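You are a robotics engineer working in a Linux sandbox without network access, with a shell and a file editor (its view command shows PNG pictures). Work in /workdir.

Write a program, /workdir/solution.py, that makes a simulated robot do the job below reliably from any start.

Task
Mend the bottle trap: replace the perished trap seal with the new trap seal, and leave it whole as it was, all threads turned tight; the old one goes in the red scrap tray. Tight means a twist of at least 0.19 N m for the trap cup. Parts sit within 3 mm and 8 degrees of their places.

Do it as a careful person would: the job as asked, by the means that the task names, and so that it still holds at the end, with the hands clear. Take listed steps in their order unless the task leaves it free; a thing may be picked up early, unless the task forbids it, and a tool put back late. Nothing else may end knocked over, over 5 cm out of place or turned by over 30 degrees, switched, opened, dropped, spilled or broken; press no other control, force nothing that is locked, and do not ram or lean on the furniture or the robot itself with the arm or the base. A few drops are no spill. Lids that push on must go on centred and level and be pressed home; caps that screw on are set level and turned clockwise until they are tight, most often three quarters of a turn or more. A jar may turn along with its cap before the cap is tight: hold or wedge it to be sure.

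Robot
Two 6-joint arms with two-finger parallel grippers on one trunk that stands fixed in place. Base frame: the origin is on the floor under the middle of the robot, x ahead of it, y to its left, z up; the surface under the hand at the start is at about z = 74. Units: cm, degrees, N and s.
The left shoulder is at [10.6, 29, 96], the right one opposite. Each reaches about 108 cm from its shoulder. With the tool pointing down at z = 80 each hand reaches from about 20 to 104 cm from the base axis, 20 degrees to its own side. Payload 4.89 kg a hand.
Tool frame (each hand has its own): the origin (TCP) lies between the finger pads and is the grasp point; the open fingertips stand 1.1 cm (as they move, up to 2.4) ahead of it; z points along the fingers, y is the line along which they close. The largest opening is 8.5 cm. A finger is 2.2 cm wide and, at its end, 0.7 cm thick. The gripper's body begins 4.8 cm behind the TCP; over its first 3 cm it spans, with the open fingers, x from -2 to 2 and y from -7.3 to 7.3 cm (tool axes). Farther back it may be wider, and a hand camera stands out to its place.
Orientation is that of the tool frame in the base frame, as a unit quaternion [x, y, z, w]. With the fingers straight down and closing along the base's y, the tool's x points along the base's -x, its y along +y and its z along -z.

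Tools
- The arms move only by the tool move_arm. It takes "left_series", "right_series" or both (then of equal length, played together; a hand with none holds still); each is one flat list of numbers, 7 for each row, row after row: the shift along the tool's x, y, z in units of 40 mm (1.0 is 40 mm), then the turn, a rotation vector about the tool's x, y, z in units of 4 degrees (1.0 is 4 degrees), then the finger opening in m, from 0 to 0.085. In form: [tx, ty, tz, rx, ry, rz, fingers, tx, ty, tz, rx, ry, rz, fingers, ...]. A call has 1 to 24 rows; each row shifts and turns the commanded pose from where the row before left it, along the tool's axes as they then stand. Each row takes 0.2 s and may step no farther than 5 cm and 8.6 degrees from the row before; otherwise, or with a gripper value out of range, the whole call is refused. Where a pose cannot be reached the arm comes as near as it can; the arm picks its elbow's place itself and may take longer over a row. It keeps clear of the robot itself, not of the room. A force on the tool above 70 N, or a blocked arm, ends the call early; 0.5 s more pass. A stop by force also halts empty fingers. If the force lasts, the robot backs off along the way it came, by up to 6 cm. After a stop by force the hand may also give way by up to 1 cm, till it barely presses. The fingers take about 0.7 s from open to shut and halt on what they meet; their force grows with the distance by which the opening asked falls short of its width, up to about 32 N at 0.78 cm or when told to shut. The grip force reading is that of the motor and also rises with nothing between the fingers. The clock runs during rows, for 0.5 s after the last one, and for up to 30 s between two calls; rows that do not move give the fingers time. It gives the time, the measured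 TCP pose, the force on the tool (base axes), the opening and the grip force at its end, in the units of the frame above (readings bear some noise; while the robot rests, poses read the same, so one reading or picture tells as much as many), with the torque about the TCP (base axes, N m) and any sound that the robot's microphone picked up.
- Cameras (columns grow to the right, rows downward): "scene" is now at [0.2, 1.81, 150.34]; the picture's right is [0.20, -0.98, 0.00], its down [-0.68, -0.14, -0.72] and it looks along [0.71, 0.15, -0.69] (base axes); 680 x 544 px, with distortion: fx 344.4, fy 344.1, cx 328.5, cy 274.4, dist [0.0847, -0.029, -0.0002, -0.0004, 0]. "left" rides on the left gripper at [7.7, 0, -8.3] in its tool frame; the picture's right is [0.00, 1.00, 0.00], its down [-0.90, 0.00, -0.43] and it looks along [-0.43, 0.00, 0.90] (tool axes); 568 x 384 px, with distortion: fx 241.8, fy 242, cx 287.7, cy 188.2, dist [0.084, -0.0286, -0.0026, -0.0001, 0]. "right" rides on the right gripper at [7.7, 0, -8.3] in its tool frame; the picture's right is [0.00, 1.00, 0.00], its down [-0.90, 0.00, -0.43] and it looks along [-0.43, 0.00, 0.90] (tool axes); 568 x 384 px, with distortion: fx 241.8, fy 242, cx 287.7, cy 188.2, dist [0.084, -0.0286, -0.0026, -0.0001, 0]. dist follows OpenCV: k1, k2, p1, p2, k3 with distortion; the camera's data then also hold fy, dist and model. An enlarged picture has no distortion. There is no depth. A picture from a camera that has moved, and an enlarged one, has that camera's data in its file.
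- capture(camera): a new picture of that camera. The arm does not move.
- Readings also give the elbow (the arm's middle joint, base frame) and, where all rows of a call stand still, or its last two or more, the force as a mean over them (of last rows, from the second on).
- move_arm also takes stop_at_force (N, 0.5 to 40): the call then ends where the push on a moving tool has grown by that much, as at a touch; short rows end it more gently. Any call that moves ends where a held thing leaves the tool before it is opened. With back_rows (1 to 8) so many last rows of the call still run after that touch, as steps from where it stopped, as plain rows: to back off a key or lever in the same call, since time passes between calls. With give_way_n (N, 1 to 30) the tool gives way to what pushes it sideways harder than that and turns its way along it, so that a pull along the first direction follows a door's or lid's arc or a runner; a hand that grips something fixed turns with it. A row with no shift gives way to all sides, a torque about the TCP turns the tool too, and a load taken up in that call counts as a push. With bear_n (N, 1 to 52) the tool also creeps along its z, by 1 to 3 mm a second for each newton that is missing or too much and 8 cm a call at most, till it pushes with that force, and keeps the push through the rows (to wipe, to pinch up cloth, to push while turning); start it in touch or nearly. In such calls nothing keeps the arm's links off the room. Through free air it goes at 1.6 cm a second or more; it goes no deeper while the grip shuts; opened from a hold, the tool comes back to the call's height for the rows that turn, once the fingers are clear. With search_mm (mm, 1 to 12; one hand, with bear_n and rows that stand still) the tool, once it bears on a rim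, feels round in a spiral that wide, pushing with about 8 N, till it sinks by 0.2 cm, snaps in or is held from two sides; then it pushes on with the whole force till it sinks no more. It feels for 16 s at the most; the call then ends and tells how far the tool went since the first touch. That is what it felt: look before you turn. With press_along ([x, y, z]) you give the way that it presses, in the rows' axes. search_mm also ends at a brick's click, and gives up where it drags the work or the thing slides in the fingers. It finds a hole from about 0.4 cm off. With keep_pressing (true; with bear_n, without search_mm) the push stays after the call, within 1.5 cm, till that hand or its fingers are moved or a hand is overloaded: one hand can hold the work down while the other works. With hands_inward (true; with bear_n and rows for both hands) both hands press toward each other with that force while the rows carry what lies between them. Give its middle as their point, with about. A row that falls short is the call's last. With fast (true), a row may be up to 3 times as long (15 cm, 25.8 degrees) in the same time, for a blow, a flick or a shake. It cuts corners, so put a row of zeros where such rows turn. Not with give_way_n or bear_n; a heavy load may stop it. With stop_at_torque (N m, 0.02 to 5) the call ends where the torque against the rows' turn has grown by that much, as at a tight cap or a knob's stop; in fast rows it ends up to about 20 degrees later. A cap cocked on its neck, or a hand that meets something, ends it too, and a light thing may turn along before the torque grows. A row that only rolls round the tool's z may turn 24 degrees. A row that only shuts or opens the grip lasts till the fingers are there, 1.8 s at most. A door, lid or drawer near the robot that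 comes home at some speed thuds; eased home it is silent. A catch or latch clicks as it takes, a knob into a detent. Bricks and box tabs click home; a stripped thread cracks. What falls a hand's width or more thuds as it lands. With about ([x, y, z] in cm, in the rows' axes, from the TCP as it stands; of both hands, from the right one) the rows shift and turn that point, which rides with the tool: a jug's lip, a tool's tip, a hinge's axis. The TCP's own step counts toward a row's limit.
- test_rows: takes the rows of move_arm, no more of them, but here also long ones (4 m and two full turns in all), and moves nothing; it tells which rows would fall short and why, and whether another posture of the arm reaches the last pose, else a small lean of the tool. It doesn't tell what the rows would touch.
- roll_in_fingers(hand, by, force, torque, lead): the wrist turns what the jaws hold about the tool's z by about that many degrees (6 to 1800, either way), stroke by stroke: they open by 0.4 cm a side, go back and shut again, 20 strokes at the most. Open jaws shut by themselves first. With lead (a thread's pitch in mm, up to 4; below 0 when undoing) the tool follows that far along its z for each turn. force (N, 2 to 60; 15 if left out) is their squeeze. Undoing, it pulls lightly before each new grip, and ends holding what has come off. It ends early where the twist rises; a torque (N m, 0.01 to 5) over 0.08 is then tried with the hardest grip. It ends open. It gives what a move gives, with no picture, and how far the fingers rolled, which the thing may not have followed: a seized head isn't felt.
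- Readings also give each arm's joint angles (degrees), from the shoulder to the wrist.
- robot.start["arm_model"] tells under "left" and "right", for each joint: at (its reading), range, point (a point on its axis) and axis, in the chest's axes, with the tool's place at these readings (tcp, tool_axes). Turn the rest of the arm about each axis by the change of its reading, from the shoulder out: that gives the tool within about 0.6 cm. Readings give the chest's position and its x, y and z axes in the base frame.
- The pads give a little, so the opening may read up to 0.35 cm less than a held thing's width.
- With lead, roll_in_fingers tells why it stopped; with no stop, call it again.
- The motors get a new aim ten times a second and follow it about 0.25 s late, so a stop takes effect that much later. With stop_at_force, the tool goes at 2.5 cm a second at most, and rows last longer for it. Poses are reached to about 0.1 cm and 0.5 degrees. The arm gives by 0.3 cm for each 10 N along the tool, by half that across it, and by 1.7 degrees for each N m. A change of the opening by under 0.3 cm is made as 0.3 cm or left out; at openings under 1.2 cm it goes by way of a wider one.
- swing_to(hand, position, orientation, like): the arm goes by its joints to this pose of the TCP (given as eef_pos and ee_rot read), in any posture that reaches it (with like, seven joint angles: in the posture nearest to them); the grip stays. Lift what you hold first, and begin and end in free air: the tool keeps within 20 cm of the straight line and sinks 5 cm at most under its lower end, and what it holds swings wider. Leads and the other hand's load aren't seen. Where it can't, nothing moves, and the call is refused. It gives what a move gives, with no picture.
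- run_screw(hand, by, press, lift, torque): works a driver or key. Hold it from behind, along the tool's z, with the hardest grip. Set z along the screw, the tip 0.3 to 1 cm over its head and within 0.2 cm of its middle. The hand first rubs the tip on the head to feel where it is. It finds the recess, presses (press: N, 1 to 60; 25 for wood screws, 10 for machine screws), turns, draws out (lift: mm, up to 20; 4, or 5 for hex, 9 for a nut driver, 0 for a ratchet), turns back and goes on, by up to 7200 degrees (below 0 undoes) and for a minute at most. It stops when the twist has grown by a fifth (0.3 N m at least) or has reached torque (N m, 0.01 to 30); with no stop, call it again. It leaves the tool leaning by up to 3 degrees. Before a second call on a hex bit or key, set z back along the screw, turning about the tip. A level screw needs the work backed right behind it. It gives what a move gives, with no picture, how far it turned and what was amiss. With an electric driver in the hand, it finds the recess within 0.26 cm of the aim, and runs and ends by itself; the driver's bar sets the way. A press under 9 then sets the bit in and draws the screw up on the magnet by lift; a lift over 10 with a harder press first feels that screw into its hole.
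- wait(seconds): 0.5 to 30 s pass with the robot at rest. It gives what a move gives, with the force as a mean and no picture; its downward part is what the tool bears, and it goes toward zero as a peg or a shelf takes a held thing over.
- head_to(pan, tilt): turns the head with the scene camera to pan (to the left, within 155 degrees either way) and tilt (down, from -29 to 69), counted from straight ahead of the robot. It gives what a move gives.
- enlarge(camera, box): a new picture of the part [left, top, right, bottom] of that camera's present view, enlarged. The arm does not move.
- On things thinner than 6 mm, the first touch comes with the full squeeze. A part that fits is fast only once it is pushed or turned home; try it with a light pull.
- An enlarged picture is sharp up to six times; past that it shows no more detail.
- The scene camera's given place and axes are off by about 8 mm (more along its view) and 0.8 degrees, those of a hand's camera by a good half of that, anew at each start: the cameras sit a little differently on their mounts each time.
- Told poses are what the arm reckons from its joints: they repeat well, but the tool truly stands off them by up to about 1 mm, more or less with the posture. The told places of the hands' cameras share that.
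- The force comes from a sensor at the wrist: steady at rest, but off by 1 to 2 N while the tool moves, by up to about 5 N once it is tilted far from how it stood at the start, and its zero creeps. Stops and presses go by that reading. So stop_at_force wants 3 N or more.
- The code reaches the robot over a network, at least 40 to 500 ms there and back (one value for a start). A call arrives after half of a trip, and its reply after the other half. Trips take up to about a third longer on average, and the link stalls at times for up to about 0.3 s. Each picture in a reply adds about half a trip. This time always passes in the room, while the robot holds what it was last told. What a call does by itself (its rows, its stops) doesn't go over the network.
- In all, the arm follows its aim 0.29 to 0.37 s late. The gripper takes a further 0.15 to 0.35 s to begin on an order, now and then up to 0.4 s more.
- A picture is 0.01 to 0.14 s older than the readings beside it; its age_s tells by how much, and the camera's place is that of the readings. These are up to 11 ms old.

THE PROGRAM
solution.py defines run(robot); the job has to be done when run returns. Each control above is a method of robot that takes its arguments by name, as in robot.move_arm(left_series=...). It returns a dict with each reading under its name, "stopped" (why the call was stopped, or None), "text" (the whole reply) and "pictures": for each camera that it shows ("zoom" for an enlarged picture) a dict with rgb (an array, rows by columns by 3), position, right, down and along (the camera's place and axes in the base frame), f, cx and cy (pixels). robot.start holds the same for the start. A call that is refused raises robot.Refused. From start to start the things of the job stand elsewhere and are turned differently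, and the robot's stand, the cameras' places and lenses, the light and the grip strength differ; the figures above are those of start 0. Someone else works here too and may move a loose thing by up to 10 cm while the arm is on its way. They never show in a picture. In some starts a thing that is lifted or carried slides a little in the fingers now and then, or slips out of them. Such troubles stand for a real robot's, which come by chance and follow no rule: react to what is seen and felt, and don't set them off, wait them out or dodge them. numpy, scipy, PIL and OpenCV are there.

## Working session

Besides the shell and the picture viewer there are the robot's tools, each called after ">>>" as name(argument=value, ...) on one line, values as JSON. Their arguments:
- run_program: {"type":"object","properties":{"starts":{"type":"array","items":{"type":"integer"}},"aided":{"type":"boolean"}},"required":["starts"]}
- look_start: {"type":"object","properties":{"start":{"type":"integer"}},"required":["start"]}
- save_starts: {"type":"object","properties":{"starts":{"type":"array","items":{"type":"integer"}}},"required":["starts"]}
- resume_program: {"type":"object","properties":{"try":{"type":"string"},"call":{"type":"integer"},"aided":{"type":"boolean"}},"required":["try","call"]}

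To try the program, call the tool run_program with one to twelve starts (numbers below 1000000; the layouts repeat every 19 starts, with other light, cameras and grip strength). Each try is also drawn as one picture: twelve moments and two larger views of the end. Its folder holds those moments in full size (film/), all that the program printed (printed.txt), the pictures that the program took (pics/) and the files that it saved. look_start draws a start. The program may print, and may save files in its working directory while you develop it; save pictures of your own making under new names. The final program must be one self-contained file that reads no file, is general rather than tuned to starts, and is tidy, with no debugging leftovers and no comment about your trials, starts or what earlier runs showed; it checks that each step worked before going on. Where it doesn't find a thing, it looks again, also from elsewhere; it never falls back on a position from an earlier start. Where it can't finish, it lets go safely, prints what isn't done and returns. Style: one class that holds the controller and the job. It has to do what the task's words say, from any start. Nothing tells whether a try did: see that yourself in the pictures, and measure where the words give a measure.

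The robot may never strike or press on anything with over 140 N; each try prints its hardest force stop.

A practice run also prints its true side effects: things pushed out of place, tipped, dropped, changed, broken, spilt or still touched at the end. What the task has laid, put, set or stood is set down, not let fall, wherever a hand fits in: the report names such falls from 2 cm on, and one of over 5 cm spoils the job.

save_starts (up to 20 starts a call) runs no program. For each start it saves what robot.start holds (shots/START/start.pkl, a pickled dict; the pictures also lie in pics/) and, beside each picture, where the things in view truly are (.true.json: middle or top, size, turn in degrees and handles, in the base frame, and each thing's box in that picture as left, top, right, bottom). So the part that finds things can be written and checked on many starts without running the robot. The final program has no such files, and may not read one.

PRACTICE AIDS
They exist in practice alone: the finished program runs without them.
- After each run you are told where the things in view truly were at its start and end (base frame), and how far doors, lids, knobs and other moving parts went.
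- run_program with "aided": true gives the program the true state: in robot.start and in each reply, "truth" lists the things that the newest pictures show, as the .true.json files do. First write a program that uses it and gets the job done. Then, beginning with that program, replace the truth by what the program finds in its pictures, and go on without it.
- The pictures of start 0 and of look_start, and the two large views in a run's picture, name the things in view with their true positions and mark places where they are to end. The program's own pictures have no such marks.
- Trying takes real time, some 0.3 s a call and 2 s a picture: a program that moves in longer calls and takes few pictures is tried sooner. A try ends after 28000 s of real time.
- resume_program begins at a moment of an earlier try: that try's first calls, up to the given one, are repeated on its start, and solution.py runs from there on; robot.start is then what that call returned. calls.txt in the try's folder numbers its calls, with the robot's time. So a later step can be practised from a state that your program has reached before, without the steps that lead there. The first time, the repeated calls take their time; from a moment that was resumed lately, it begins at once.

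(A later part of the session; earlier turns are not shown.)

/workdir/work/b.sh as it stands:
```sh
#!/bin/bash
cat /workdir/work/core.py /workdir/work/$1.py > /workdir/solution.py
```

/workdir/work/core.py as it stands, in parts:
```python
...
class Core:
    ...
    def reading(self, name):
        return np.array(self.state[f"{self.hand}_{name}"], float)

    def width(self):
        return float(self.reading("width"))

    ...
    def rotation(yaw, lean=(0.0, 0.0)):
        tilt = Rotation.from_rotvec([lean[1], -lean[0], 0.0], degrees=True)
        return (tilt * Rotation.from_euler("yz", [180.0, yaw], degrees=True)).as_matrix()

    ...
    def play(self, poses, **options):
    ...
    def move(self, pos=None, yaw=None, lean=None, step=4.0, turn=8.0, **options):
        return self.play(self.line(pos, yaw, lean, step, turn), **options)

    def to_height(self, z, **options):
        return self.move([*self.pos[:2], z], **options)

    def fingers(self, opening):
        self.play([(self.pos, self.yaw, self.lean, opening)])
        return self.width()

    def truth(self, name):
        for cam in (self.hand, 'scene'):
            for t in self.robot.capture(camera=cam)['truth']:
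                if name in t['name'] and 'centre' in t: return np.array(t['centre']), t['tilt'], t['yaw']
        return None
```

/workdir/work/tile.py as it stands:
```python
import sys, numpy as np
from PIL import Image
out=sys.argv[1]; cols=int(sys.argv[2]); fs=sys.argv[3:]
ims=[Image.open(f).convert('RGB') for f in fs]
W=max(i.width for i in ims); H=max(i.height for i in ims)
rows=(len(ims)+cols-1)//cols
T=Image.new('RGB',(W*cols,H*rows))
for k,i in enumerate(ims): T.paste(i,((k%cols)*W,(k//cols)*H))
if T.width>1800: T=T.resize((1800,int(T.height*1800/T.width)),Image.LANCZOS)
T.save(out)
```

>>> resume_program(try="021_start5", call=57, aided=true)

```text
start 5: the program ran to its end; ended at 138 s after 8 calls; force stops 0; side effects: hk seal old was dropped, not set down; picture: runs/023_start5/film.png
truly, at the start (base frame, cm): new trap seal middle [72.7, -1.3, 74.4], turned 137.0 degrees; trap cup middle [63.5, 10.0, 84.7], turned -90.0 degrees; red scrap tray top [66.5, -17.0, 74.4], turned -90.0 degrees; scrap tray middle [66.5, -17.0, 75.2], turned -90.0 degrees
truly, at the end (base frame, cm): new trap seal middle [72.7, -1.3, 74.4], turned 137.0 degrees; hair sieve middle [61.5, 26.9, 75.9], turned -90.0 degrees; trap cup middle [49.4, 22.0, 77.3], turned -12.0 degrees; perished trap seal middle [57.9, 22.1, 74.4], turned 77.0 degrees; red scrap tray top [66.5, -17.0, 74.4], turned -90.0 degrees; leaflet middle [93.5, 18.0, 87.3], turned -94.0 degrees; scrap tray middle [66.5, -17.0, 75.2], turned -90.0 degrees
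2.5 (4, 4) w0 4.68 w 2.76 9.0 ring-tcp [ 0.    0.1  -2.45] (2, -90.0) None
    after wait [ -5.6   12.1  -18.65] (0, 77.0)
```

```bash
cd /workdir/work; cat > x1.py <<'EOF'
def run(robot):
    d = Core(robot, 'left'); d.opening = 6.0
    C = np.round(d.pos[:2]*2)/2
    d.move([*C, 93], 0, (0,0))
    G = 2.5
    V = [(4.3,[(4,4.3),(2,G)]), (4.45,[(4,4.45),(2,G)]), (4.3,[(4,4.3),(2,4.3),(0.1,G)]), (4.55,[(2,4.55),(2,4.55),(0.1,G)]), (4.3,[(4,G),(2,G)]), (4.45,[(4,G),(2,G)]), (4.1,[(4,4.1),(2,G)])]
    for g, rows in V:
        d.fingers(6); d.move([*C, 85.05], step=3); w0 = d.fingers(g); f0 = d.reading('finger_force')
        z = d.pos[2]+np.cumsum([r[0] for r in rows])
        st = d.play([(np.array([*C, h]), 0, d.lean, r[1]) for h, r in zip(z, rows)])
        t = d.truth('perished')
        print(g, rows, 'w0', w0, f0, 'w', d.width(), d.reading('finger_force'), 'ring-tcp', np.round(t[0]-d.pos,2), t[1:], st)
        if t[0][2] > 86.2:
            robot.wait(seconds=3)
            t = d.truth('perished'); print('    after wait', np.round(t[0]-d.pos,2), t[1:])
        if t[0][2] > 86.2:
            off = t[0]-d.pos
            d.move(np.array([*C, 86.35])-off, step=2); d.fingers(6); t = d.truth('perished'); print('    back', t)
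        if t[0][2] < 82: break
        if abs(t[0][2]-83.2) > 0.1:
            d.to_height(90); d.fingers(3.7); d.to_height(85.9, step=0.5, stop_at_force=8); print('    pushed', d.pos, d.truth('perished')); d.to_height(90)
EOF
./b.sh x1
```

```text
(no output)
```

>>> resume_program(try="021_start2", call=52, aided=true)

```text
start 2: the program ran to its end; ended at 166 s after 71 calls; force stops 0; side effects: none; picture: runs/024_start2/film.png
truly, at the start (base frame, cm): new trap seal middle [55.0, -7.4, 74.4], turned -87.0 degrees; trap cup middle [63.5, 10.0, 84.7], turned -90.0 degrees; red scrap tray top [66.5, -17.0, 74.4], turned -90.0 degrees; scrap tray middle [66.5, -17.0, 75.2], turned -90.0 degrees
truly, at the end (base frame, cm): new trap seal middle [55.0, -7.4, 74.4], turned -87.0 degrees; hair sieve middle [61.6, 26.9, 75.9], turned -90.0 degrees; trap cup middle [49.5, 22.0, 77.3], turned -179.0 degrees; perished trap seal middle [59.8, 17.1, 74.9], turned 119.0 degrees; red scrap tray top [66.5, -17.0, 74.4], turned -90.0 degrees; leaflet middle [87.9, 12.5, 87.3], turned -79.0 degrees; scrap tray middle [66.5, -17.0, 75.2], turned -90.0 degrees
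    t 92.8 p [63.5, 10.05, 91.14] cmd [63.5  10.   91.05] yaw 0.0 F [-0.7, -0.1, 0.1] Tz -0.01 w 2.53 0.1  row 2 (left hand): the held thing left the tool; the commanded pose is now the measured one 
4.3 [(4, 4.3), (2, 2.5)] w0 4.67 9.8 w 2.53 0.1 ring-tcp [-0.2  -0.85 -5.84] (51, -86.0) stopped in row 2 (left hand): the held thing left the tool; the commanded pose is now the measured one
    pushed [63.5  10.05 86.26] (array([63.5,  8.8, 85. ]), 64, -85.0)
4.45 [(4, 4.45), (2, 2.5)] w0 4.56 2.2 w 2.48 0.2 ring-tcp [ 0.   -0.9  -5.85] (56, -89.0) None
    pushed [63.5 10.  85.9] (array([63.5,  8.9, 85. ]), 63, -90.0)
4.3 [(4, 4.3), (2, 4.3), (0.1, 2.5)] w0 4.35 2.4 w 2.48 0.1 ring-tcp [ 0.   -1.   -6.05] (59, -90.0) None
    pushed [63.5  10.   86.28] (array([63.5,  8.8, 85.1]), 65, -90.0)
4.55 [(2, 4.55), (2, 4.55), (0.1, 2.5)] w0 4.61 1.4 w 2.48 0.1 ring-tcp [ 0.   -0.9  -3.95] (56, -90.0) None
    pushed [63.5  10.   86.23] (array([63.5,  8.9, 85. ]), 62, -87.0)
4.3 [(4, 2.5), (2, 2.5)] w0 4.35 2.4 w 2.48 0.0 ring-tcp [ 0.   -0.4  -5.65] (38, -91.0) None
    pushed [63.5  10.   86.88] (array([63.5,  9.5, 85.4]), 40, -90.0)
4.45 [(4, 2.5), (2, 2.5)] w0 4.51 1.4 w 2.8 6.5 ring-tcp [ 0.    0.   -1.45] (23, -90.0) None
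    after wait [ 0.   -0.1  -1.45] (23, -90.0)
    t 153.8 p [63.71, 10.06, 88.23] cmd [63.5 10.1 87.8] yaw 0.0 F [-1.4, 0.3, 1.3] Tz 0.0 w 2.53 0.8  row 2 (left hand): the held thing left the tool; the commanded pose is now the measured one 
    back (array([63.4, 11. , 87.2]), 38, -84.0)
    pushed [63.71 10.06 85.9 ] (array([63.3, 10.4, 87.4]), 47, -84.0)
4.1 [(4, 4.1), (2, 2.5)] w0 4.13 1.3 w 2.53 0.1 ring-tcp [ -3.7    7.1  -16.15] (168, 119.0) None
```

>>> resume_program(try="021_start5", call=57, aided=true)

```text
start 5: the program ran to its end; ended at 218 s after 61 calls; force stops 0; side effects: none; picture: runs/025_start5/film.png
truly, at the start (base frame, cm): new trap seal middle [72.7, -1.3, 74.4], turned 137.0 degrees; trap cup middle [63.5, 10.0, 84.7], turned -90.0 degrees; red scrap tray top [66.5, -17.0, 74.4], turned -90.0 degrees; scrap tray middle [66.5, -17.0, 75.2], turned -90.0 degrees
truly, at the end (base frame, cm): new trap seal middle [72.7, -1.3, 74.4], turned 137.0 degrees; hair sieve middle [61.5, 26.9, 75.9], turned -90.0 degrees; trap cup middle [49.4, 22.0, 77.3], turned -12.0 degrees; perished trap seal middle [54.1, -2.8, 74.4], turned -158.0 degrees; red scrap tray top [66.5, -17.0, 74.4], turned -90.0 degrees; leaflet middle [93.5, 18.0, 87.3], turned -94.0 degrees; scrap tray middle [66.5, -17.0, 75.2], turned -90.0 degrees
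    t 131.1 p [63.53, 10.0, 91.07] cmd [63.5  10.   91.05] yaw 0.0 F [-0.1, 0.1, -0.1] Tz -0.02 w 2.52 0.0  row 2 (left hand): the held thing left the tool; the commanded pose is now the measured one 
4.3 [(4, 4.3), (2, 2.5)] w0 4.68 10.6 w 2.52 0.0 ring-tcp [-0.23  0.8  -5.77] (54, -97.0) stopped in row 2 (left hand): the held thing left the tool; the commanded pose is now the measured one
    pushed [63.53 10.   86.31] (array([63.5, 11.2, 85.1]), 65, -100.0)
4.45 [(4, 4.45), (2, 2.5)] w0 4.56 3.1 w 2.45 0.1 ring-tcp [ 0.    1.   -5.85] (58, -98.0) None
    pushed [63.5  10.   86.32] (array([63.5, 11.2, 85.1]), 65, -98.0)
4.3 [(4, 4.3), (2, 4.3), (0.1, 2.5)] w0 4.51 3.6 w 2.45 0.0 ring-tcp [ 0.    1.   -5.95] (58, -93.0) None
    pushed [63.5  10.   86.33] (array([63.5, 11.1, 85.1]), 62, -90.0)
4.55 [(2, 4.55), (2, 4.55), (0.1, 2.5)] w0 4.68 2.5 w 2.47 0.0 ring-tcp [ 0.    0.8  -3.85] (52, -89.0) None
    pushed [63.5  10.   86.38] (array([63.5, 11.1, 85.1]), 61, -89.0)
4.3 [(4, 2.5), (2, 2.5)] w0 4.49 3.3 w 2.47 0.1 ring-tcp [ 0.    0.5  -5.55] (40, -92.0) None
    pushed [63.5  10.   87.03] (array([63.5, 10.5, 85.4]), 40, -93.0)
    t 208.7 p [63.43, 9.87, 91.17] cmd [63.5  10.   91.05] yaw 0.0 F [0.1, -2.2, 1.1] Tz -0.03 w 2.57 0.9  row 2 (left hand): the held thing left the tool; the commanded pose is now the measured one 
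4.45 [(4, 2.5), (2, 2.5)] w0 4.61 3.0 w 2.57 0.9 ring-tcp [-0.63  0.03 -3.57] (51, -112.0) stopped in row 2 (left hand): the held thing left the tool; the commanded pose is now the measured one
    after wait [-0.63  0.03 -3.57] (50, -111.0)
    back (array([54.1, -2.8, 74.4]), 0, -158.0)
```

```bash
cd /workdir/runs; ls 014_start2/pics | head -60; cat 014_start2/printed.txt | cut -c1-200 | head -60; cat ../work/e8.py | head -40
```

```text
000_left.json
000_left.png
000_right.json
000_right.png
000_scene.json
000_scene.png
001_right.json
001_right.png
005_right.json
005_right.png
013_right.json
013_right.png
016_right.json
016_right.png
023_right.json
023_right.png
024_right.json
024_right.png
025_zoom.json
025_zoom.png
029_right.json
029_right.png
036_right.json
036_right.png
040_right.json
040_right.png
047_right.json
047_right.png
048_right.json
048_right.png
049_zoom.json
049_zoom.png
052_right.json
052_right.png
060_right.json
060_right.png
063_right.json
063_right.png
070_right.json
070_right.png
071_right.json
071_right.png
072_zoom.json
072_zoom.png
076_right.json
076_right.png
083_right.json
083_right.png
087_right.json
087_right.png
094_right.json
094_right.png
095_right.json
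095_right.png
096_zoom.json
096_zoom.png
100_right.json
100_right.png
107_right.json
107_right.png
fingers p [55.03, -7.41, 76.24] yaw -0.1 F [-0.7, 0.2, 0.0] Tz 0.01 w 4.72 0.1 stop 
go p [54.99, -7.43, 79.05] yaw -0.1 F [-0.5, 0.0, -0.8] Tz 0.0 w 4.72 0.0 stop 
g 0.047 [([55.0, -7.5, 74.4], 0, -87.0)]
fingers p [54.99, -7.44, 76.33] yaw -0.1 F [-0.6, 0.4, 0.4] Tz 0.01 w 4.67 0.4 stop 
go p [54.99, -7.54, 78.99] yaw -0.1 F [-0.3, 0.4, -0.5] Tz 0.0 w 4.67 0.7 stop 
g 0.046 [([55.0, -7.6, 77.1], 1, -87.0)]
fingers p [54.93, -7.65, 76.27] yaw -0.1 F [-0.4, 0.1, 1.0] Tz 0.0 w 4.51 0.9 stop 
go p [55.09, -7.55, 79.04] yaw -0.1 F [-0.5, -0.1, -0.8] Tz -0.02 w 4.48 0.1 stop 
g 0.045 [([55.1, -7.6, 75.3], 0, -87.0)]
go p [54.95, -7.59, 77.02] yaw -0.1 F [-0.9, 0.4, 1.6] Tz 0.02 w 4.48 0.5 stop ): the force on the tool changed by as muc
fingers p [55.06, -7.58, 76.31] yaw -0.1 F [-0.8, 0.3, 0.2] Tz 0.01 w 4.4 1.0 stop 
go p [55.15, -7.6, 79.0] yaw 0.5 F [-0.7, 0.3, -0.7] Tz 0.0 w 4.35 0.0 stop 
g 0.044 [([55.2, -7.6, 74.5], 1, -87.0)]
go p [55.09, -7.54, 77.02] yaw -0.0 F [-0.4, -0.1, 1.3] Tz 0.0 w 4.35 0.2 stop ): the force on the tool changed by as muc
fingers p [55.2, -7.72, 76.34] yaw 0.0 F [-0.3, 0.2, -0.2] Tz 0.01 w 4.29 0.8 stop 
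go p [55.17, -7.71, 79.01] yaw -0.0 F [-0.4, 0.1, -0.6] Tz 0.0 w 4.16 0.1 stop 
g 0.042 [([55.2, -7.7, 74.4], 0, -86.0)]
go p [55.14, -7.69, 77.09] yaw -0.0 F [-0.2, -0.6, 1.0] Tz 0.01 w 4.16 0.2 stop ): the force on the tool changed by as muc
fingers p [55.14, -7.68, 76.35] yaw -0.0 F [-0.5, 0.3, -0.4] Tz 0.01 w 4.13 0.8 stop 
go p [55.27, -7.79, 78.98] yaw -0.0 F [-0.4, 0.2, -0.6] Tz 0.0 w 4.13 0.8 stop 
g 0.04 [([55.3, -7.8, 74.5], 1, -86.0)]
go p [55.19, -7.64, 77.12] yaw -0.1 F [-0.3, 0.5, 1.7] Tz 0.01 w 3.84 0.0 stop ): the force on the tool changed by as muc
fingers p [55.18, -7.79, 76.38] yaw 0.1 F [-0.1, -0.5, -0.2] Tz 0.01 w 3.68 1.7 stop 
go p [55.31, -7.78, 78.99] yaw 0.1 F [-0.6, -0.1, -1.1] Tz -0.03 w 3.68 1.4 stop 
g 0.036 [([55.4, -7.8, 77.0], 0, -85.0)]
go p [55.17, -7.79, 76.37] yaw 0.1 F [-0.5, -0.1, 0.3] Tz 0.01 w 3.68 2.3 stop ): the force on the tool changed by as muc
fingers p [55.14, -7.86, 76.65] yaw -0.5 F [-1.4, -0.8, 3.7] Tz -0.01 w 3.17 4.9 stop 
go p [55.28, -7.89, 78.78] yaw 0.1 F [-0.8, 0.4, -0.5] Tz -0.01 w 3.17 4.1 stop 
g 0.03 [([55.3, -7.9, 76.5], 0, -84.0)]
go p [55.11, -7.89, 76.56] yaw 0.1 F [-0.3, -0.3, -0.6] Tz 0.0 w 3.17 4.2 stop ): the force on the tool changed by as muc
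fingers p [55.24, -7.95, 76.59] yaw 0.1 F [-1.4, -0.4, 2.7] Tz -0.01 w 2.53 16.2 stop 
go p [55.34, -7.87, 78.9] yaw -0.5 F [-0.2, 0.4, -0.9] Tz -0.01 w 2.53 16.0 stop 
g 0.02 [([55.3, -7.9, 76.7], 0, -81.0)]
go p [55.3, -7.89, 76.57] yaw 0.1 F [-0.3, 0.3, 0.9] Tz 0.02 w 2.53 16.4 stop ): the force on the tool changed by as muc
def run(robot):
    d = Dev(robot, 'right'); d.quiet = True
    N = np.array(T(robot,"new",'right')[0][0][:2]); d.go([*N, 100], down(0), g=0.056); d.go([*N, 82], down(0), g=0.056)
    for g in list(np.arange(0.0468, 0.0447, -0.0002))*2:
        d.fingers(0.056)
        N = np.array(T(robot,"new",'right')[0][0][:2])
        d.go([*N, 79], down(0), step=1)
        if d.go([*N, 76.25], down(0), step=1, stop_at_force=6)['stopped']: return
        d.fingers(g); r = d.fingers(g, 3); a = (r['right_width'], r['right_finger_force'])
        r = d.go([*N, 77.5], down(0), step=1); b = (r['right_width'], r['right_finger_force'])
        d.raw([[0,0.5,0,0,0,0,g]]*3+[[0,-0.5,0,0,0,0,g]]*3+[[0.5,0,0,0,0,0,g]]*3+[[-0.5,0,0,0,0,0,g]]*3)
        r = d.call('wait', seconds=3); c = (r['right_width'], r['right_finger_force'])
        print('g %.4f' % g, a, b, c, T(robot, 'new','right'))
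        d.quiet = None; d.go([*N, 76.25], down(0), step=1, stop_at_force=5); d.quiet = True
```

```bash
cd /workdir/runs; ls 014_start2/pics | grep zoom.png; python3 ../work/tile.py ../work/t.png 3 $(ls 014_start2/pics/*zoom.png | head -9)
```

```text
025_zoom.png
049_zoom.png
072_zoom.png
096_zoom.png
```

View /workdir/work/t.png

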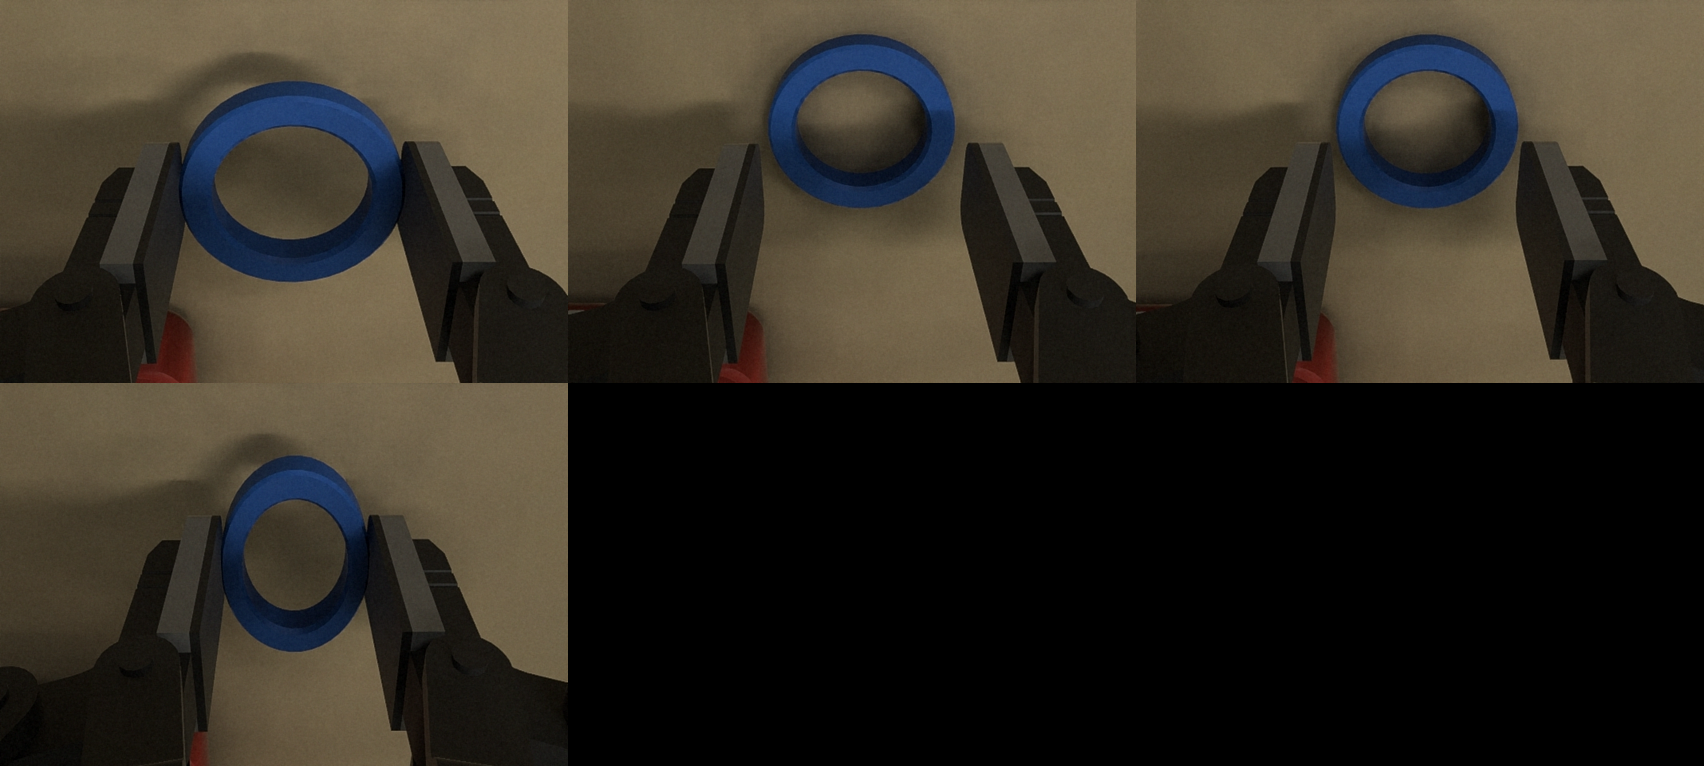

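```bash
cd /workdir/work; cat > x2.py <<'EOF'
def run(robot):
    d = Core(robot, 'left'); d.opening = 6.0
    C = np.round(d.pos[:2]*2)/2
    d.move([*C, 93], 0, (0,0))
    def rel(tag):
        t = d.truth('perished'); print(tag, 'ring', t[0], t[1], 'ring-tcp', np.round(t[0]-d.reading('eef_pos'),2), 'F', d.reading('force'), d.width(), d.reading('finger_force')); return t
    d.fingers(6); d.move([C[0]-0.0, C[1], 85.05], step=3); d.fingers(4.48); rel('grip')
    d.to_height(87.0, step=1); rel('lift')
    z = 87.0
    for x, dz in [(0.8,0.3),(-0.8,0.55),(0.8,0.55),(0,0)]:
        z -= dz
        d.move([C[0]+x, C[1], z], step=0.3); rel('slide %.1f' % x)
    d.fingers(2.5); rel('firm')
    st = d.move([*C, z+8]); t = rel('up')
    robot.wait(seconds=4); rel('wait')
EOF
./b.sh x2
```

```text
(no output)
```

>>> resume_program(try="021_start5", call=57, aided=true)

```text
start 5: the program ran to its end; ended at 155 s after 21 calls; force stops 0; side effects: hk seal old is still touched; picture: runs/026_start5/film.png
truly, at the start (base frame, cm): new trap seal middle [72.7, -1.3, 74.4], turned 137.0 degrees; trap cup middle [63.5, 10.0, 84.7], turned -90.0 degrees; red scrap tray top [66.5, -17.0, 74.4], turned -90.0 degrees; scrap tray middle [66.5, -17.0, 75.2], turned -90.0 degrees
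truly, at the end (base frame, cm): new trap seal middle [72.7, -1.3, 74.4], turned 137.0 degrees; hair sieve middle [61.5, 26.9, 75.9], turned -90.0 degrees; trap cup middle [49.4, 22.0, 77.3], turned -12.0 degrees; perished trap seal middle [63.4, 9.9, 90.9], turned -91.0 degrees; red scrap tray top [66.5, -17.0, 74.4], turned -90.0 degrees; leaflet middle [93.5, 18.0, 87.3], turned -94.0 degrees; scrap tray middle [66.5, -17.0, 75.2], turned -90.0 degrees
grip ring [63.5 10.  83.2] 1 ring-tcp [-0.04  0.   -1.91] F [-0.1  0.   3. ] 4.68 6.2
lift ring [63.5 10.  85.2] 1 ring-tcp [ 0.01  0.03 -1.85] F [ 0.4 -0.6 -0.2] 4.68 6.4
slide 0.8 ring [63.6 10.  85. ] 4 ring-tcp [-0.47  0.02 -1.78] F [-6.9  0.6  2.7] 4.68 6.6
slide -0.8 ring [63.4 10.  84.6] 0 ring-tcp [ 0.41  0.   -1.71] F [ 7.3 -0.9  1.4] 4.68 6.9
slide 0.8 ring [63.6 10.  84.1] 2 ring-tcp [-0.58 -0.01 -1.54] F [-5.5  0.4  2. ] 4.68 5.9
slide 0.0 ring [63.4 10.  84.1] 2 ring-tcp [-0.39  0.01 -1.57] F [ 7.8 -0.5 -1.1] 4.68 6.2
firm ring [63.4 10.  84.1] 2 ring-tcp [-0.36  0.   -1.6 ] F [ 7.9 -0.6 -1. ] 4.68 20.6
up ring [63.4  9.9 90.9] 31 ring-tcp [-0.12 -0.09 -2.75] F [-0.1 -0.4  0.1] 2.69 8.3
wait ring [63.4  9.9 90.9] 31 ring-tcp [-0.12 -0.09 -2.75] F [-0.1 -0.4  0.1] 2.69 8.3
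```

```bash
cd /workdir/work; cat > x3.py <<'EOF'
def run(robot):
    d = Core(robot, 'left'); d.opening = 6.0
    C = np.round(d.pos[:2]*2)/2
    def rel(tag):
        t = d.truth('new'); print(tag, 'ring', t[0], t[1], 'ring-tcp', np.round(t[0]-d.reading('eef_pos'),2), d.width(), d.reading('finger_force')); return t
    N = d.truth('new')[0][:2]
    d.move([*N, 93], 0, (0,0))
    for g0, g in [(4.6,2.5),(4.6,0),(3.6,2.5),(3.6,0),(3.0,2.0),(4.6,3.0)]:
        d.fingers(6); d.move([*N, 80]); N = d.truth('new')[0][:2]
        d.move([*N, 76.3+(0.15 if g0<4 else 0)], step=2); d.fingers(g0); d.to_height(77.8); rel('lift %.1f' % g0)
        d.fingers(g); rel('   squeeze %.1f' % g)
        d.to_height(76.6)
EOF
./b.sh x3
```

```text
(no output)
```

>>> resume_program(try="021_start2", call=52, aided=true)

```text
start 2: the program ran to its end; ended at 140 s after 62 calls; force stops 0; side effects: hk seal new is still touched; picture: runs/027_start2/film.png
truly, at the start (base frame, cm): new trap seal middle [55.0, -7.4, 74.4], turned -87.0 degrees; trap cup middle [63.5, 10.0, 84.7], turned -90.0 degrees; red scrap tray top [66.5, -17.0, 74.4], turned -90.0 degrees; scrap tray middle [66.5, -17.0, 75.2], turned -90.0 degrees
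truly, at the end (base frame, cm): new trap seal middle [54.6, -5.6, 74.4], turned -72.0 degrees; trap cup middle [49.5, 22.0, 77.3], turned -179.0 degrees; perished trap seal middle [63.5, 9.9, 83.2], turned -90.0 degrees; red scrap tray top [66.5, -17.0, 74.4], turned -90.0 degrees; scrap tray middle [66.5, -17.0, 75.2], turned -90.0 degrees; leaflet middle [87.9, 12.5, 87.3], turned -79.0 degrees
lift 4.6 ring [55.  -7.4 75.9] 0 ring-tcp [-0.06 -0.04 -1.91] 4.64 1.0
   squeeze 2.5 ring [55.  -7.4 74.4] 0 ring-tcp [-0.06 -0.03 -3.41] 2.53 0.1
lift 4.6 ring [54.9 -7.4 75.8] 0 ring-tcp [-0.07 -0.05 -1.93] 4.67 0.7
   squeeze 0.0 ring [54.9 -7.3 74.4] 0 ring-tcp [-0.07  0.06 -3.33] 0.0 21.4
lift 3.6 ring [54.9 -6.7 75.7] 0 ring-tcp [-0.17 -0.05 -2.11] 3.52 2.6
   squeeze 2.5 ring [54.9 -6.7 75.4] 0 ring-tcp [-0.17 -0.05 -2.41] 2.8 7.6
lift 3.6 ring [54.9 -6.7 75.7] 0 ring-tcp [-0.14 -0.07 -2.04] 3.65 1.9
    t 122.0 p [55.03, -6.64, 77.72] cmd [55.  -6.7 77.8] yaw 0.0 F [-0.8, 0.2, -0.5] Tz 0.0 w 0.83 2.2  row 1 (left hand): the held thing left the tool; the commanded pose is now the measured one 
   squeeze 0.0 ring [54.7 -5.9 74.4] 0 ring-tcp [-0.33  0.74 -3.32] 0.83 2.2
lift 3.0 ring [54.6 -5.7 75.6] 0 ring-tcp [ 0.01 -0.12 -2.21] 3.17 4.0
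   squeeze 2.0 ring [54.6 -5.7 75.4] 0 ring-tcp [ 0.01 -0.12 -2.39] 2.53 14.8
lift 4.6 ring [54.6 -5.6 75.9] 0 ring-tcp [-0.04 -0.03 -1.92] 4.61 0.4
   squeeze 3.0 ring [54.6 -5.6 74.4] 0 ring-tcp [-0.03 -0.03 -3.41] 3.04 0.0
```

```bash
cd /workdir/work; cat > x2.py <<'EOF'
def run(robot):
    d = Core(robot, 'left'); d.opening = 6.0
    C = np.round(d.pos[:2]*2)/2
    d.move([*C, 93], 0, (0,0))
    def rel(tag):
        t = d.truth('perished'); print(tag, 'ring', t[0], t[1], 'ring-tcp', np.round(t[0]-d.reading('eef_pos'),2), 'F', d.reading('force'), d.width(), d.reading('finger_force')); return t
    d.fingers(6); d.move([C[0]-0.0, C[1], 85.05], step=3); d.fingers(4.48); rel('grip')
    d.to_height(87.1, step=1); rel('lift')
    z = 87.1
    for x, dz in [(0.9,0.15),(-0.9,0.25),(0.9,0.25),(-0.9,0.25),(0.9,0.25),(-0.9,0.25),(0.3,0.15),(0,0)]:
        z -= dz
        d.move([C[0]+x, C[1], z], step=0.6); rel('slide %.1f' % x)
EOF
./b.sh x2
```

```text
(no output)
```

>>> resume_program(try="021_start5", call=57, aided=true)

```text
start 5: the program ran to its end; ended at 153 s after 23 calls; force stops 0; side effects: hk seal old is still touched; picture: runs/028_start5/film.png
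truly, at the start (base frame, cm): new trap seal middle [72.7, -1.3, 74.4], turned 137.0 degrees; trap cup middle [63.5, 10.0, 84.7], turned -90.0 degrees; red scrap tray top [66.5, -17.0, 74.4], turned -90.0 degrees; scrap tray middle [66.5, -17.0, 75.2], turned -90.0 degrees
truly, at the end (base frame, cm): new trap seal middle [72.7, -1.3, 74.4], turned 137.0 degrees; hair sieve middle [61.5, 26.9, 75.9], turned -90.0 degrees; trap cup middle [49.4, 22.0, 77.3], turned -12.0 degrees; perished trap seal middle [63.6, 10.0, 84.0], turned -94.0 degrees; red scrap tray top [66.5, -17.0, 74.4], turned -90.0 degrees; scrap tray middle [66.5, -17.0, 75.2], turned -90.0 degrees; leaflet middle [93.5, 18.0, 87.3], turned -94.0 degrees
grip ring [63.5 10.  83.2] 1 ring-tcp [-0.04  0.   -1.91] F [-0.1  0.   3. ] 4.68 6.2
lift ring [63.5 10.  85.2] 1 ring-tcp [ 0.01  0.02 -1.91] F [-0.1 -0.4 -0.5] 4.68 6.4
slide 0.9 ring [63.6 10.  85.2] 2 ring-tcp [-0.65  0.02 -1.75] F [-5.8  0.6  1.3] 4.68 6.0
slide -0.9 ring [63.4 10.  85. ] 0 ring-tcp [ 0.53  0.   -1.81] F [ 7.7 -1.3 -0.3] 4.68 6.7
slide 0.9 ring [63.6 10.  84.7] 1 ring-tcp [-0.57 -0.01 -1.74] F [-7.9  0.1  2. ] 4.68 6.6
slide -0.9 ring [63.4 10.  84.6] 0 ring-tcp [ 0.48  0.01 -1.77] F [ 7.3 -0.3  0.3] 4.68 6.5
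slide 0.9 ring [63.6 10.  84.3] 0 ring-tcp [-0.58  0.04 -1.64] F [-7.1 -0.2  2.7] 4.68 5.9
slide -0.9 ring [63.4 10.  84.2] 0 ring-tcp [ 0.55  0.   -1.59] F [ 7.1 -0.8  2.1] 4.68 6.0
slide 0.3 ring [63.6 10.  84. ] 0 ring-tcp [ 0.08  0.02 -1.56] F [-8.  -0.3  1.9] 4.68 5.4
slide 0.0 ring [63.6 10.  84. ] 0 ring-tcp [ 0.09  0.02 -1.55] F [-1.  -0.8  0.3] 4.68 6.0
```

```bash
cd /workdir/work; cat > x2.py <<'EOF'
def run(robot):
    d = Core(robot, 'left'); d.opening = 6.0
    C = np.round(d.pos[:2]*2)/2
    d.move([*C, 93], 0, (0,0))
    def rel(tag):
        t = d.truth('perished'); R = d.rotation(d.yaw, d.lean); print(tag, 'ring', t[0], t[1], 'in tool', np.round(R.T@(t[0]-d.reading('eef_pos')),2), 'F', d.reading('force'), d.width(), d.reading('finger_force')); return t
    def pose(ring, spot, lean): return (np.array(ring)-d.rotation(0,(lean,0))@[spot[0],0,spot[1]], 0, np.array([lean,0.]), d.opening)
    d.fingers(6); d.move([C[0]-0.65, C[1], 85.05], step=3); d.fingers(4.48); rel('grip')
    ring = np.array([*C, 85.0]); L = 35
    d.play([pose([*C, z], (-0.65,1.87), 0) for z in (84.1, 85.0)]); rel('lift')
    d.play([pose(ring, (-0.65,1.87), a) for a in np.linspace(0, L, 7)[1:]]); rel('pitch')
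    deep = 1.87-1.3*np.tan(np.radians(L))
    d.play([pose(ring+[x,0,0], (-0.65,1.87), L) for x in np.linspace(0, 1.3/np.cos(np.radians(L))+0.35, 5)[1:]]); rel('slide')
    d.play([pose(ring, (0.65,deep), a) for a in np.linspace(L, 0, 7)]); rel('back')
    d.play([pose(ring-[x,0,0], (0.65,deep), 0) for x in (0.5, 1.0)]); rel('slide')
    d.play([pose(ring, (0,deep), 0)]); rel('centre')
    d.to_height(85.2); rel('down')
EOF
./b.sh x2
```

```text
(no output)
```

>>> resume_program(try="021_start5", call=57, aided=true)

```text
start 5: the program ran to its end; ended at 149 s after 19 calls; force stops 0; side effects: hk seal old is still touched; picture: runs/029_start5/film.png
truly, at the start (base frame, cm): new trap seal middle [72.7, -1.3, 74.4], turned 137.0 degrees; trap cup middle [63.5, 10.0, 84.7], turned -90.0 degrees; red scrap tray top [66.5, -17.0, 74.4], turned -90.0 degrees; scrap tray middle [66.5, -17.0, 75.2], turned -90.0 degrees
truly, at the end (base frame, cm): new trap seal middle [72.7, -1.3, 74.4], turned 137.0 degrees; hair sieve middle [61.5, 26.9, 75.9], turned -90.0 degrees; trap cup middle [49.4, 22.0, 77.3], turned -12.0 degrees; perished trap seal middle [63.5, 10.0, 83.7], turned -90.0 degrees; red scrap tray top [66.5, -17.0, 74.4], turned -90.0 degrees; scrap tray middle [66.5, -17.0, 75.2], turned -90.0 degrees; leaflet middle [93.5, 18.0, 87.3], turned -94.0 degrees
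grip ring [63.5 10.  83.3] 1 in tool [-0.61 -0.01  1.76] F [-0.3  0.   0.4] 4.68 6.1
lift ring [63.5 10.  85.1] 1 in tool [-0.62  0.02  1.75] F [-0.1 -0.9  0.1] 4.68 6.3
pitch ring [63.5 10.  85.1] 18 in tool [-0.65  0.01  1.86] F [-0.5  0.   1.7] 4.68 6.1
slide ring [63.6 10.  84.6] 1 in tool [0.88 0.01 1.19] F [-6.2 -0.2 -1.3] 4.68 6.1
back ring [63.5 10.  84.7] 15 in tool [ 0.71 -0.02  1.24] F [ 2.9 -0.6 -0.9] 4.68 5.8
slide ring [63.4 10.  84.4] 7 in tool [-0.02 -0.01  1.5 ] F [ 7.7 -0.6 -0.8] 4.68 6.2
centre ring [63.5 10.  84.4] 7 in tool [-0.07  0.    1.49] F [ 0.3 -0.5  0.7] 4.68 5.6
down ring [63.5 10.  83.7] 7 in tool [-0.02  0.01  1.4 ] F [ 0.3 -0.5  0.7] 4.68 5.9
```

```bash
cd /workdir/work; tail -3 ../runs/029_start5/calls.txt; cat > x4.py <<'EOF'
def run(robot):
    d = Core(robot, 'left'); d.opening = 4.48
    C = np.round(d.pos[:2]*2)/2
    d.pos = np.array([*C, 85.2]); d.yaw = 0; d.lean = np.zeros(2)
    def rel(tag):
        t = d.truth('perished'); R = d.rotation(d.yaw, d.lean); print(tag, 'ring', t[0], t[1], 'in tool', np.round(R.T@(t[0]-d.reading('eef_pos')),2), 'F', d.reading('force'), d.width(), d.reading('finger_force')); return t
    for k in range(4):
        d.fingers(2.5); rel('firm')
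        d.move([*C, 93.2]); t = rel('up')
        break
    robot.wait(seconds=4); rel('wait')
EOF
./b.sh x4
```

```text
74 146.2 s capture
75 147.7 s move_arm
76 148.1 s capture
```

>>> resume_program(try="029_start5", call=75, aided=true)

```text
start 5: the program ran to its end; ended at 158 s after 6 calls; force stops 0; side effects: hk seal old was dropped, not set down; picture: runs/030_start5/film.png
truly, at the start (base frame, cm): new trap seal middle [72.7, -1.3, 74.4], turned 137.0 degrees; trap cup middle [63.5, 10.0, 84.7], turned -90.0 degrees; red scrap tray top [66.5, -17.0, 74.4], turned -90.0 degrees; scrap tray middle [66.5, -17.0, 75.2], turned -90.0 degrees
truly, at the end (base frame, cm): new trap seal middle [72.7, -1.3, 74.4], turned 137.0 degrees; hair sieve middle [61.5, 26.9, 75.9], turned -90.0 degrees; trap cup middle [49.4, 22.0, 77.3], turned -12.0 degrees; perished trap seal middle [48.8, 47.4, 76.3], turned -69.0 degrees; red scrap tray top [66.5, -17.0, 74.4], turned -90.0 degrees; leaflet middle [93.5, 18.0, 87.3], turned -94.0 degrees; scrap tray middle [66.5, -17.0, 75.2], turned -90.0 degrees
firm ring [63.5 10.  83.7] 7 in tool [-0.02 -0.02  1.44] F [ 0.3 -0.4  0.6] 4.68 20.3
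    t 151.6 p [63.49, 10.01, 93.21] cmd [63.5 10.  93.2] yaw 0.0 F [-0.3, -0.5, 0.5] Tz -0.02 w 2.28 0.2  row 2 (left hand): the held thing left the tool; the commanded pose is now the measured one 
up ring [55.5 29.4 76.3] 91 in tool [ 7.99 19.46 16.83] F [-0.3 -0.5  0.5] 2.28 0.2
wait ring [48.8 47.4 76.3] 90 in tool [14.69 37.46 16.76] F [-0.3 -0.5  0.5] 2.28 0.2
```

```bash
cd /workdir/runs; grep '^g ' 015_start2/printed.txt | cut -c1-150; echo; grep '^g ' 015_start13/printed.txt | cut -c1-150
```

```text
g 0.0468 (4.72, 0.0) (4.72, 0.0) (4.72, 0.1) [([55.0, -7.5, 74.4], 0, -87.0)]
g 0.0466 (4.67, 1.0) (4.67, 0.8) (4.67, 1.0) [([55.0, -7.6, 75.3], 0, -87.0)]
g 0.0464 (4.67, 0.3) (4.67, 0.2) (4.67, 0.7) [([55.0, -7.6, 75.7], 0, -87.0)]
g 0.0462 (4.67, 0.3) (4.67, 0.5) (4.67, 0.2) [([55.1, -7.6, 75.6], 0, -87.0)]
g 0.0460 (4.64, 1.1) (4.64, 1.2) (4.64, 1.0) [([55.0, -7.6, 75.3], 0, -87.0)]
g 0.0458 (4.67, 1.3) (4.67, 1.4) (4.67, 0.7) [([54.9, -7.7, 75.7], 0, -86.0)]
g 0.0456 (4.61, 1.1) (4.61, 0.8) (4.61, 1.3) [([54.9, -7.8, 75.2], 1, -86.0)]
g 0.0454 (4.64, 0.5) (4.64, 1.1) (4.64, 0.7) [([55.0, -7.9, 75.6], 0, -85.0)]
g 0.0452 (4.56, 1.1) (4.56, 0.6) (4.51, 0.0) [([52.1, -7.9, 74.4], 0, -84.0)]
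g 0.0450 (4.56, 0.9) (4.56, 0.9) (4.51, 0.0) [([46.8, -8.0, 74.4], 0, -83.0)]
g 0.0448 (4.56, 0.5) (4.56, 1.3) (4.51, 0.2) [([46.6, -7.7, 74.4], 0, -83.0)]
g 0.0468 (4.72, 0.1) (4.72, 0.1) (4.72, 0.1) [([46.6, -7.8, 74.4], 0, -83.0)]
g 0.0466 (4.72, 0.0) (4.72, 0.0) (4.72, 0.1) [([46.6, -7.9, 74.4], 0, -82.0)]
g 0.0464 (4.72, 0.1) (4.72, 0.2) (4.72, 0.1) [([46.6, -7.8, 74.4], 0, -82.0)]
g 0.0462 (4.64, 1.7) (4.64, 0.5) (4.64, 1.1) [([46.6, -8.0, 75.2], 0, -82.0)]
g 0.0460 (4.64, 0.0) (4.64, 0.1) (4.64, 0.1) [([46.6, -7.9, 74.4], 0, -80.0)]
g 0.0458 (4.64, 0.5) (4.64, 0.1) (4.64, 0.0) [([46.6, -7.9, 74.4], 0, -78.0)]
g 0.0456 (4.56, 0.8) (4.56, 1.3) (4.56, 1.3) [([46.7, -8.1, 75.4], 1, -77.0)]
g 0.0454 (4.56, 0.2) (4.56, 0.1) (4.56, 0.7) [([46.7, -8.1, 75.6], 1, -76.0)]
g 0.0452 (4.56, 0.1) (4.56, 0.1) (4.56, 0.1) [([46.6, -8.3, 74.4], 0, -75.0)]
g 0.0450 (4.56, 0.7) (4.56, 0.1) (4.56, 0.1) [([46.6, -8.4, 74.4], 0, -75.0)]
g 0.0448 (4.51, 1.7) (4.51, 0.9) (4.51, 2.1) [([46.7, -8.4, 75.2], 0, -75.0)]

g 0.0468 (4.71, 0.0) (4.71, 0.1) (4.71, 0.1) [([63.3, -6.2, 74.4], 0, 149.0)]
g 0.0466 (4.64, 0.8) (4.67, 0.8) (4.64, 0.0) [([63.3, -6.2, 74.4], 0, 149.0)]
g 0.0464 (4.67, 1.0) (4.67, 0.3) (4.67, 1.1) [([63.3, -6.2, 75.6], 1, 149.0)]
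g 0.0462 (4.67, 0.1) (4.67, 0.3) (4.67, 0.4) [([63.3, -6.1, 75.6], 0, 149.0)]
g 0.0460 (4.64, 0.5) (4.64, 0.9) (4.64, 1.4) [([63.2, -6.0, 75.6], 0, 149.0)]
g 0.0458 (4.67, 1.0) (4.67, 0.7) (4.67, 0.7) [([63.2, -5.9, 75.6], 1, 149.0)]
g 0.0456 (4.56, 0.2) (4.6, 0.8) (4.56, 0.1) [([58.4, -5.8, 74.4], 0, 149.0)]
g 0.0454 (4.6, 0.9) (4.6, 1.0) (4.56, 0.6) [([58.4, -5.8, 75.3], 1, 149.0)]
g 0.0452 (4.6, 1.1) (4.6, 1.2) (4.6, 0.7) [([58.4, -5.7, 75.6], 0, 149.0)]
g 0.0450 (4.56, 1.1) (4.56, 1.1) (4.52, 0.1) [([58.4, -5.7, 74.4], 0, 149.0)]
g 0.0448 (4.56, 0.8) (4.52, 0.5) (4.52, 0.1) [([58.4, -5.7, 74.4], 0, 149.0)]
g 0.0468 (4.71, 0.0) (4.71, 0.1) (4.71, 0.0) [([58.4, -5.7, 74.4], 0, 149.0)]
g 0.0466 (4.67, 1.0) (4.67, 0.8) (4.64, 0.1) [([55.1, -5.6, 74.4], 0, 149.0)]
g 0.0464 (4.67, 0.6) (4.67, 0.7) (4.67, 0.6) [([55.1, -5.6, 75.5], 0, 149.0)]
g 0.0462 (4.67, 0.8) (4.67, 0.7) (4.67, 0.7) [([55.0, -5.6, 75.6], 1, 149.0)]
g 0.0460 (4.6, 0.7) (4.6, 1.2) (4.6, 1.1) [([55.0, -5.5, 75.5], 0, 149.0)]
g 0.0458 (4.64, 0.4) (4.64, 0.7) (4.64, 0.5) [([55.1, -5.4, 75.2], 1, 148.0)]
g 0.0456 (4.56, 0.6) (4.56, 0.9) (4.56, 1.1) [([55.0, -5.4, 75.2], 0, 147.0)]
g 0.0454 (4.6, 0.6) (4.6, 0.9) (4.56, 0.1) [([49.9, -5.4, 74.4], 0, 148.0)]
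g 0.0452 (4.6, 1.1) (4.6, 0.8) (4.56, 0.1) [([46.4, -5.4, 74.4], 0, 147.0)]
g 0.0450 (4.37, 1.0) (4.33, 0.0) (4.64, 0.1) [([46.4, -5.3, 74.4], 0, 146.0)]
g 0.0448 (4.52, 1.1) (4.48, 0.1) (4.48, 0.2) [([46.3, -5.2, 74.4], 0, 145.0)]
```

```bash
cd /workdir/work; cat > x5.py <<'EOF'
def run(robot):
    d = Core(robot, 'left'); d.opening = 6.0
    C = np.round(d.pos[:2]*2)/2
    d.move([*C, 93], 0, (0,0))
    def rel(tag):
        t = d.truth('perished'); R = d.rotation(d.yaw, d.lean); print(tag, 'ring', t[0], t[1], 'in tool', np.round(R.T@(t[0]-d.reading('eef_pos')),2), 'F', d.reading('force'), d.width(), d.reading('finger_force')); return t
    for g0, top, step in VAR:
        d.fingers(6); d.move([*C, 85.05], step=3); d.fingers(g0)
        print('trial', g0, top, step)
        d.to_height(top, step=step); t = rel('  lift')
        if t[0][2] > 85.5:
            if g0 > 3.6: d.fingers(3.5); rel('  squeeze')
            d.to_height(87.2, step=0.3, stop_at_force=12); rel('  push')
            d.to_height(90, step=1); t = rel('  up')
            d.to_height(87.2, step=1)
        d.fingers(6); t = rel('  reset')
        if abs(t[0][2]-83.2) > 0.1:
            robot.wait(seconds=8); t = rel('  reset')
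            if abs(t[0][2]-83.2) > 0.1: break
VAR = [(4.62, 88.3, 1.7), (4.62, 88.3, 0.8), (4.58, 88.3, 1.7), (3.5, 88.3, 1.7), (3.5, 88.3, 0.4), (4.62, 88.3, 4)]
EOF
./b.sh x5
```

```text
(no output)
```

>>> resume_program(try="021_start5", call=57, aided=true)

```text
start 5: the program ran to its end; ended at 213 s after 67 calls; force stops 0; side effects: none; picture: runs/031_start5/film.png
truly, at the start (base frame, cm): new trap seal middle [72.7, -1.3, 74.4], turned 137.0 degrees; trap cup middle [63.5, 10.0, 84.7], turned -90.0 degrees; red scrap tray top [66.5, -17.0, 74.4], turned -90.0 degrees; scrap tray middle [66.5, -17.0, 75.2], turned -90.0 degrees
truly, at the end (base frame, cm): new trap seal middle [72.7, -1.3, 74.4], turned 137.0 degrees; hair sieve middle [61.5, 26.9, 75.9], turned -90.0 degrees; trap cup middle [49.4, 22.0, 77.3], turned -12.0 degrees; perished trap seal middle [63.5, 10.0, 83.2], turned -90.0 degrees; red scrap tray top [66.5, -17.0, 74.4], turned -90.0 degrees; scrap tray middle [66.5, -17.0, 75.2], turned -90.0 degrees; leaflet middle [93.5, 18.0, 87.3], turned -94.0 degrees

  reset ring [63.5 10.1 83.2] 0 in tool [0.02 0.11 5.09] F [-0.1 -0.1 -0.2] 6.0 0.1
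trial 4.62 88.3 0.8
  lift ring [63.5 10.  86.2] 1 in tool [0.   0.02 2.1 ] F [-0.3 -0.6 -0.6] 4.68 0.7
  squeeze ring [63.5 10.1 85.2] 20 in tool [0.03 0.3  3.19] F [ 0.2 -4.3  1.5] 3.6 2.2
  push ring [63.5 10.  85.1] 18 in tool [0.04 0.34 2.93] F [-0.1 -6.7  2.7] 3.55 3.1
  up ring [63.5 10.  85.2] 18 in tool [-0.   -0.01  4.64] F [ 0.  -0.5 -0.4] 3.41 0.1
  reset ring [63.6 10.  83.2] 0 in tool [-0.1   0.01  3.83] F [-0.3 -0.7  0.7] 6.0 0.1
trial 4.58 88.3 1.7
  lift ring [63.4 10.  86.1] 19 in tool [0.09 0.03 2.02] F [ 0.  -1.  -0.3] 4.68 4.4
  squeeze ring [63.4 10.  86.1] 19 in tool [0.08 0.02 2.01] F [-0.1 -0.9 -0.3] 4.68 20.0
  push ring [63.4 10.  85.2] 19 in tool [0.1  0.04 2.06] F [-0.9  0.7  6.4] 4.68 20.2
    t 166.2 p [63.52, 9.95, 89.82] cmd [63.5 10.  90. ] yaw -0.2 F [-0.1, -1.0, -0.1] Tz -0.01 w 3.67 0.1  row 3 (left hand): the held thing left the tool; the commanded pose is now the measured one 
  up ring [63.5  9.9 85.4] 22 in tool [ 0.03 -0.04  4.42] F [-0.1 -1.  -0.1] 3.67 0.1
  reset ring [63.5 10.1 83.2] 0 in tool [0.03 0.14 4.03] F [-0.4 -0.9  0.6] 6.0 0.0
trial 3.5 88.3 1.7
  lift ring [63.5 10.  86.2] 0 in tool [-0.04  0.01  2.18] F [-0.7 -0.7  2.5] 3.65 2.4
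    t 179.1 p [63.43, 9.94, 87.3] cmd [63.5 10.  87.2] yaw -0.2 F [-0.3, -0.5, 2.0] Tz 0.0 w 3.55 2.7  row 4 (left hand): the held thing left the tool; the commanded pose is now the measured one 
  push ring [63.5 10.  86.2] 0 in tool [-0.07  0.06  1.1 ] F [-0.3 -0.5  2. ] 3.55 2.7
  up ring [63.5 10.  88.9] 0 in tool [-0.03  0.01  1.07] F [-0.4 -0.9 -0.9] 3.55 2.1
  reset ring [63.5 10.1 83.2] 0 in tool [-0.02  0.17  4.01] F [-0.1 -0.7  0.8] 6.05 0.0
trial 3.5 88.3 0.4
  lift ring [63.5 10.  85.9] 0 in tool [0.08 0.01 1.86] F [  6.   -2.9 -14.8] 4.27 21.0
  push ring [63.5 10.  85.9] 0 in tool [0.08 0.01 1.88] F [-0.1 -1.1 -0.4] 4.27 20.4
    t 199.9 p [63.53, 10.05, 89.92] cmd [63.5 10.  90. ] yaw -0.1 F [0.0, -1.1, 0.4] Tz -0.01 w 3.19 0.1  row 3 (left hand): the held thing left the tool; the commanded pose is now the measured one 
  up ring [63.6 10.  83.2] 0 in tool [-0.04 -0.02  6.72] F [ 0.  -1.1  0.4] 3.19 0.1
  reset ring [63.6 10.  83.2] 0 in tool [-0.08 -0.    4.07] F [ 0.1 -0.7  1.2] 6.05 0.1
trial 4.62 88.3 4
  lift ring [63.5 10.  83.2] 0 in tool [0.   0.04 5.12] F [ 0.7 -0.8  0.1] 4.63 0.1
  reset ring [63.5 10.  83.2] 0 in tool [-0.01  0.02  5.11] F [ 0.8 -0.9  0.1] 6.05 0.0
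```

```bash
cd /workdir/work; cat > x5.py <<'EOF'
def run(robot):
    d = Core(robot, 'left'); d.opening = 6.0; d.show = lambda *a: None
    C = np.round(d.pos[:2]*2)/2
    d.move([*C, 93], 0, (0,0))
    def rel(tag=None):
        t = d.truth('perished'); R = d.rotation(d.yaw, d.lean)
        s = '%s z%.1f t%d in %s F%.0f w%.2f' % (tag, t[0][2], t[1], np.round(R.T@(t[0]-d.reading('eef_pos')),1), d.reading('force')[2], d.width())
        return t, s
    for g0, zs in VAR:
        d.fingers(6); d.move([*C, 85.05], step=3); d.fingers(g0)
        out = []
        d.play([(np.array([*C, z]), 0, d.lean, g0) for z in zs]); t, s = rel('lift'); out.append(s)
        if t[0][2] > 85.5:
            d.move([*C, 87.2], step=0.4); out.append(rel('push')[1])
        d.fingers(6); t, s = rel('reset')
        print(g0, zs, ' | '.join(out))
        if abs(t[0][2]-83.2) > 0.1:
            robot.wait(seconds=8); t, s = rel('  reset'); print(s)
            if abs(t[0][2]-83.2) > 0.1: break
VAR = [(3.5, [86.7, 88.3]), (3.5, [88.4]), (3.5, [88.9, 88.3]), (3.5, [89.5, 88.3])]*3
EOF
./b.sh x5
```

```text
(no output)
```

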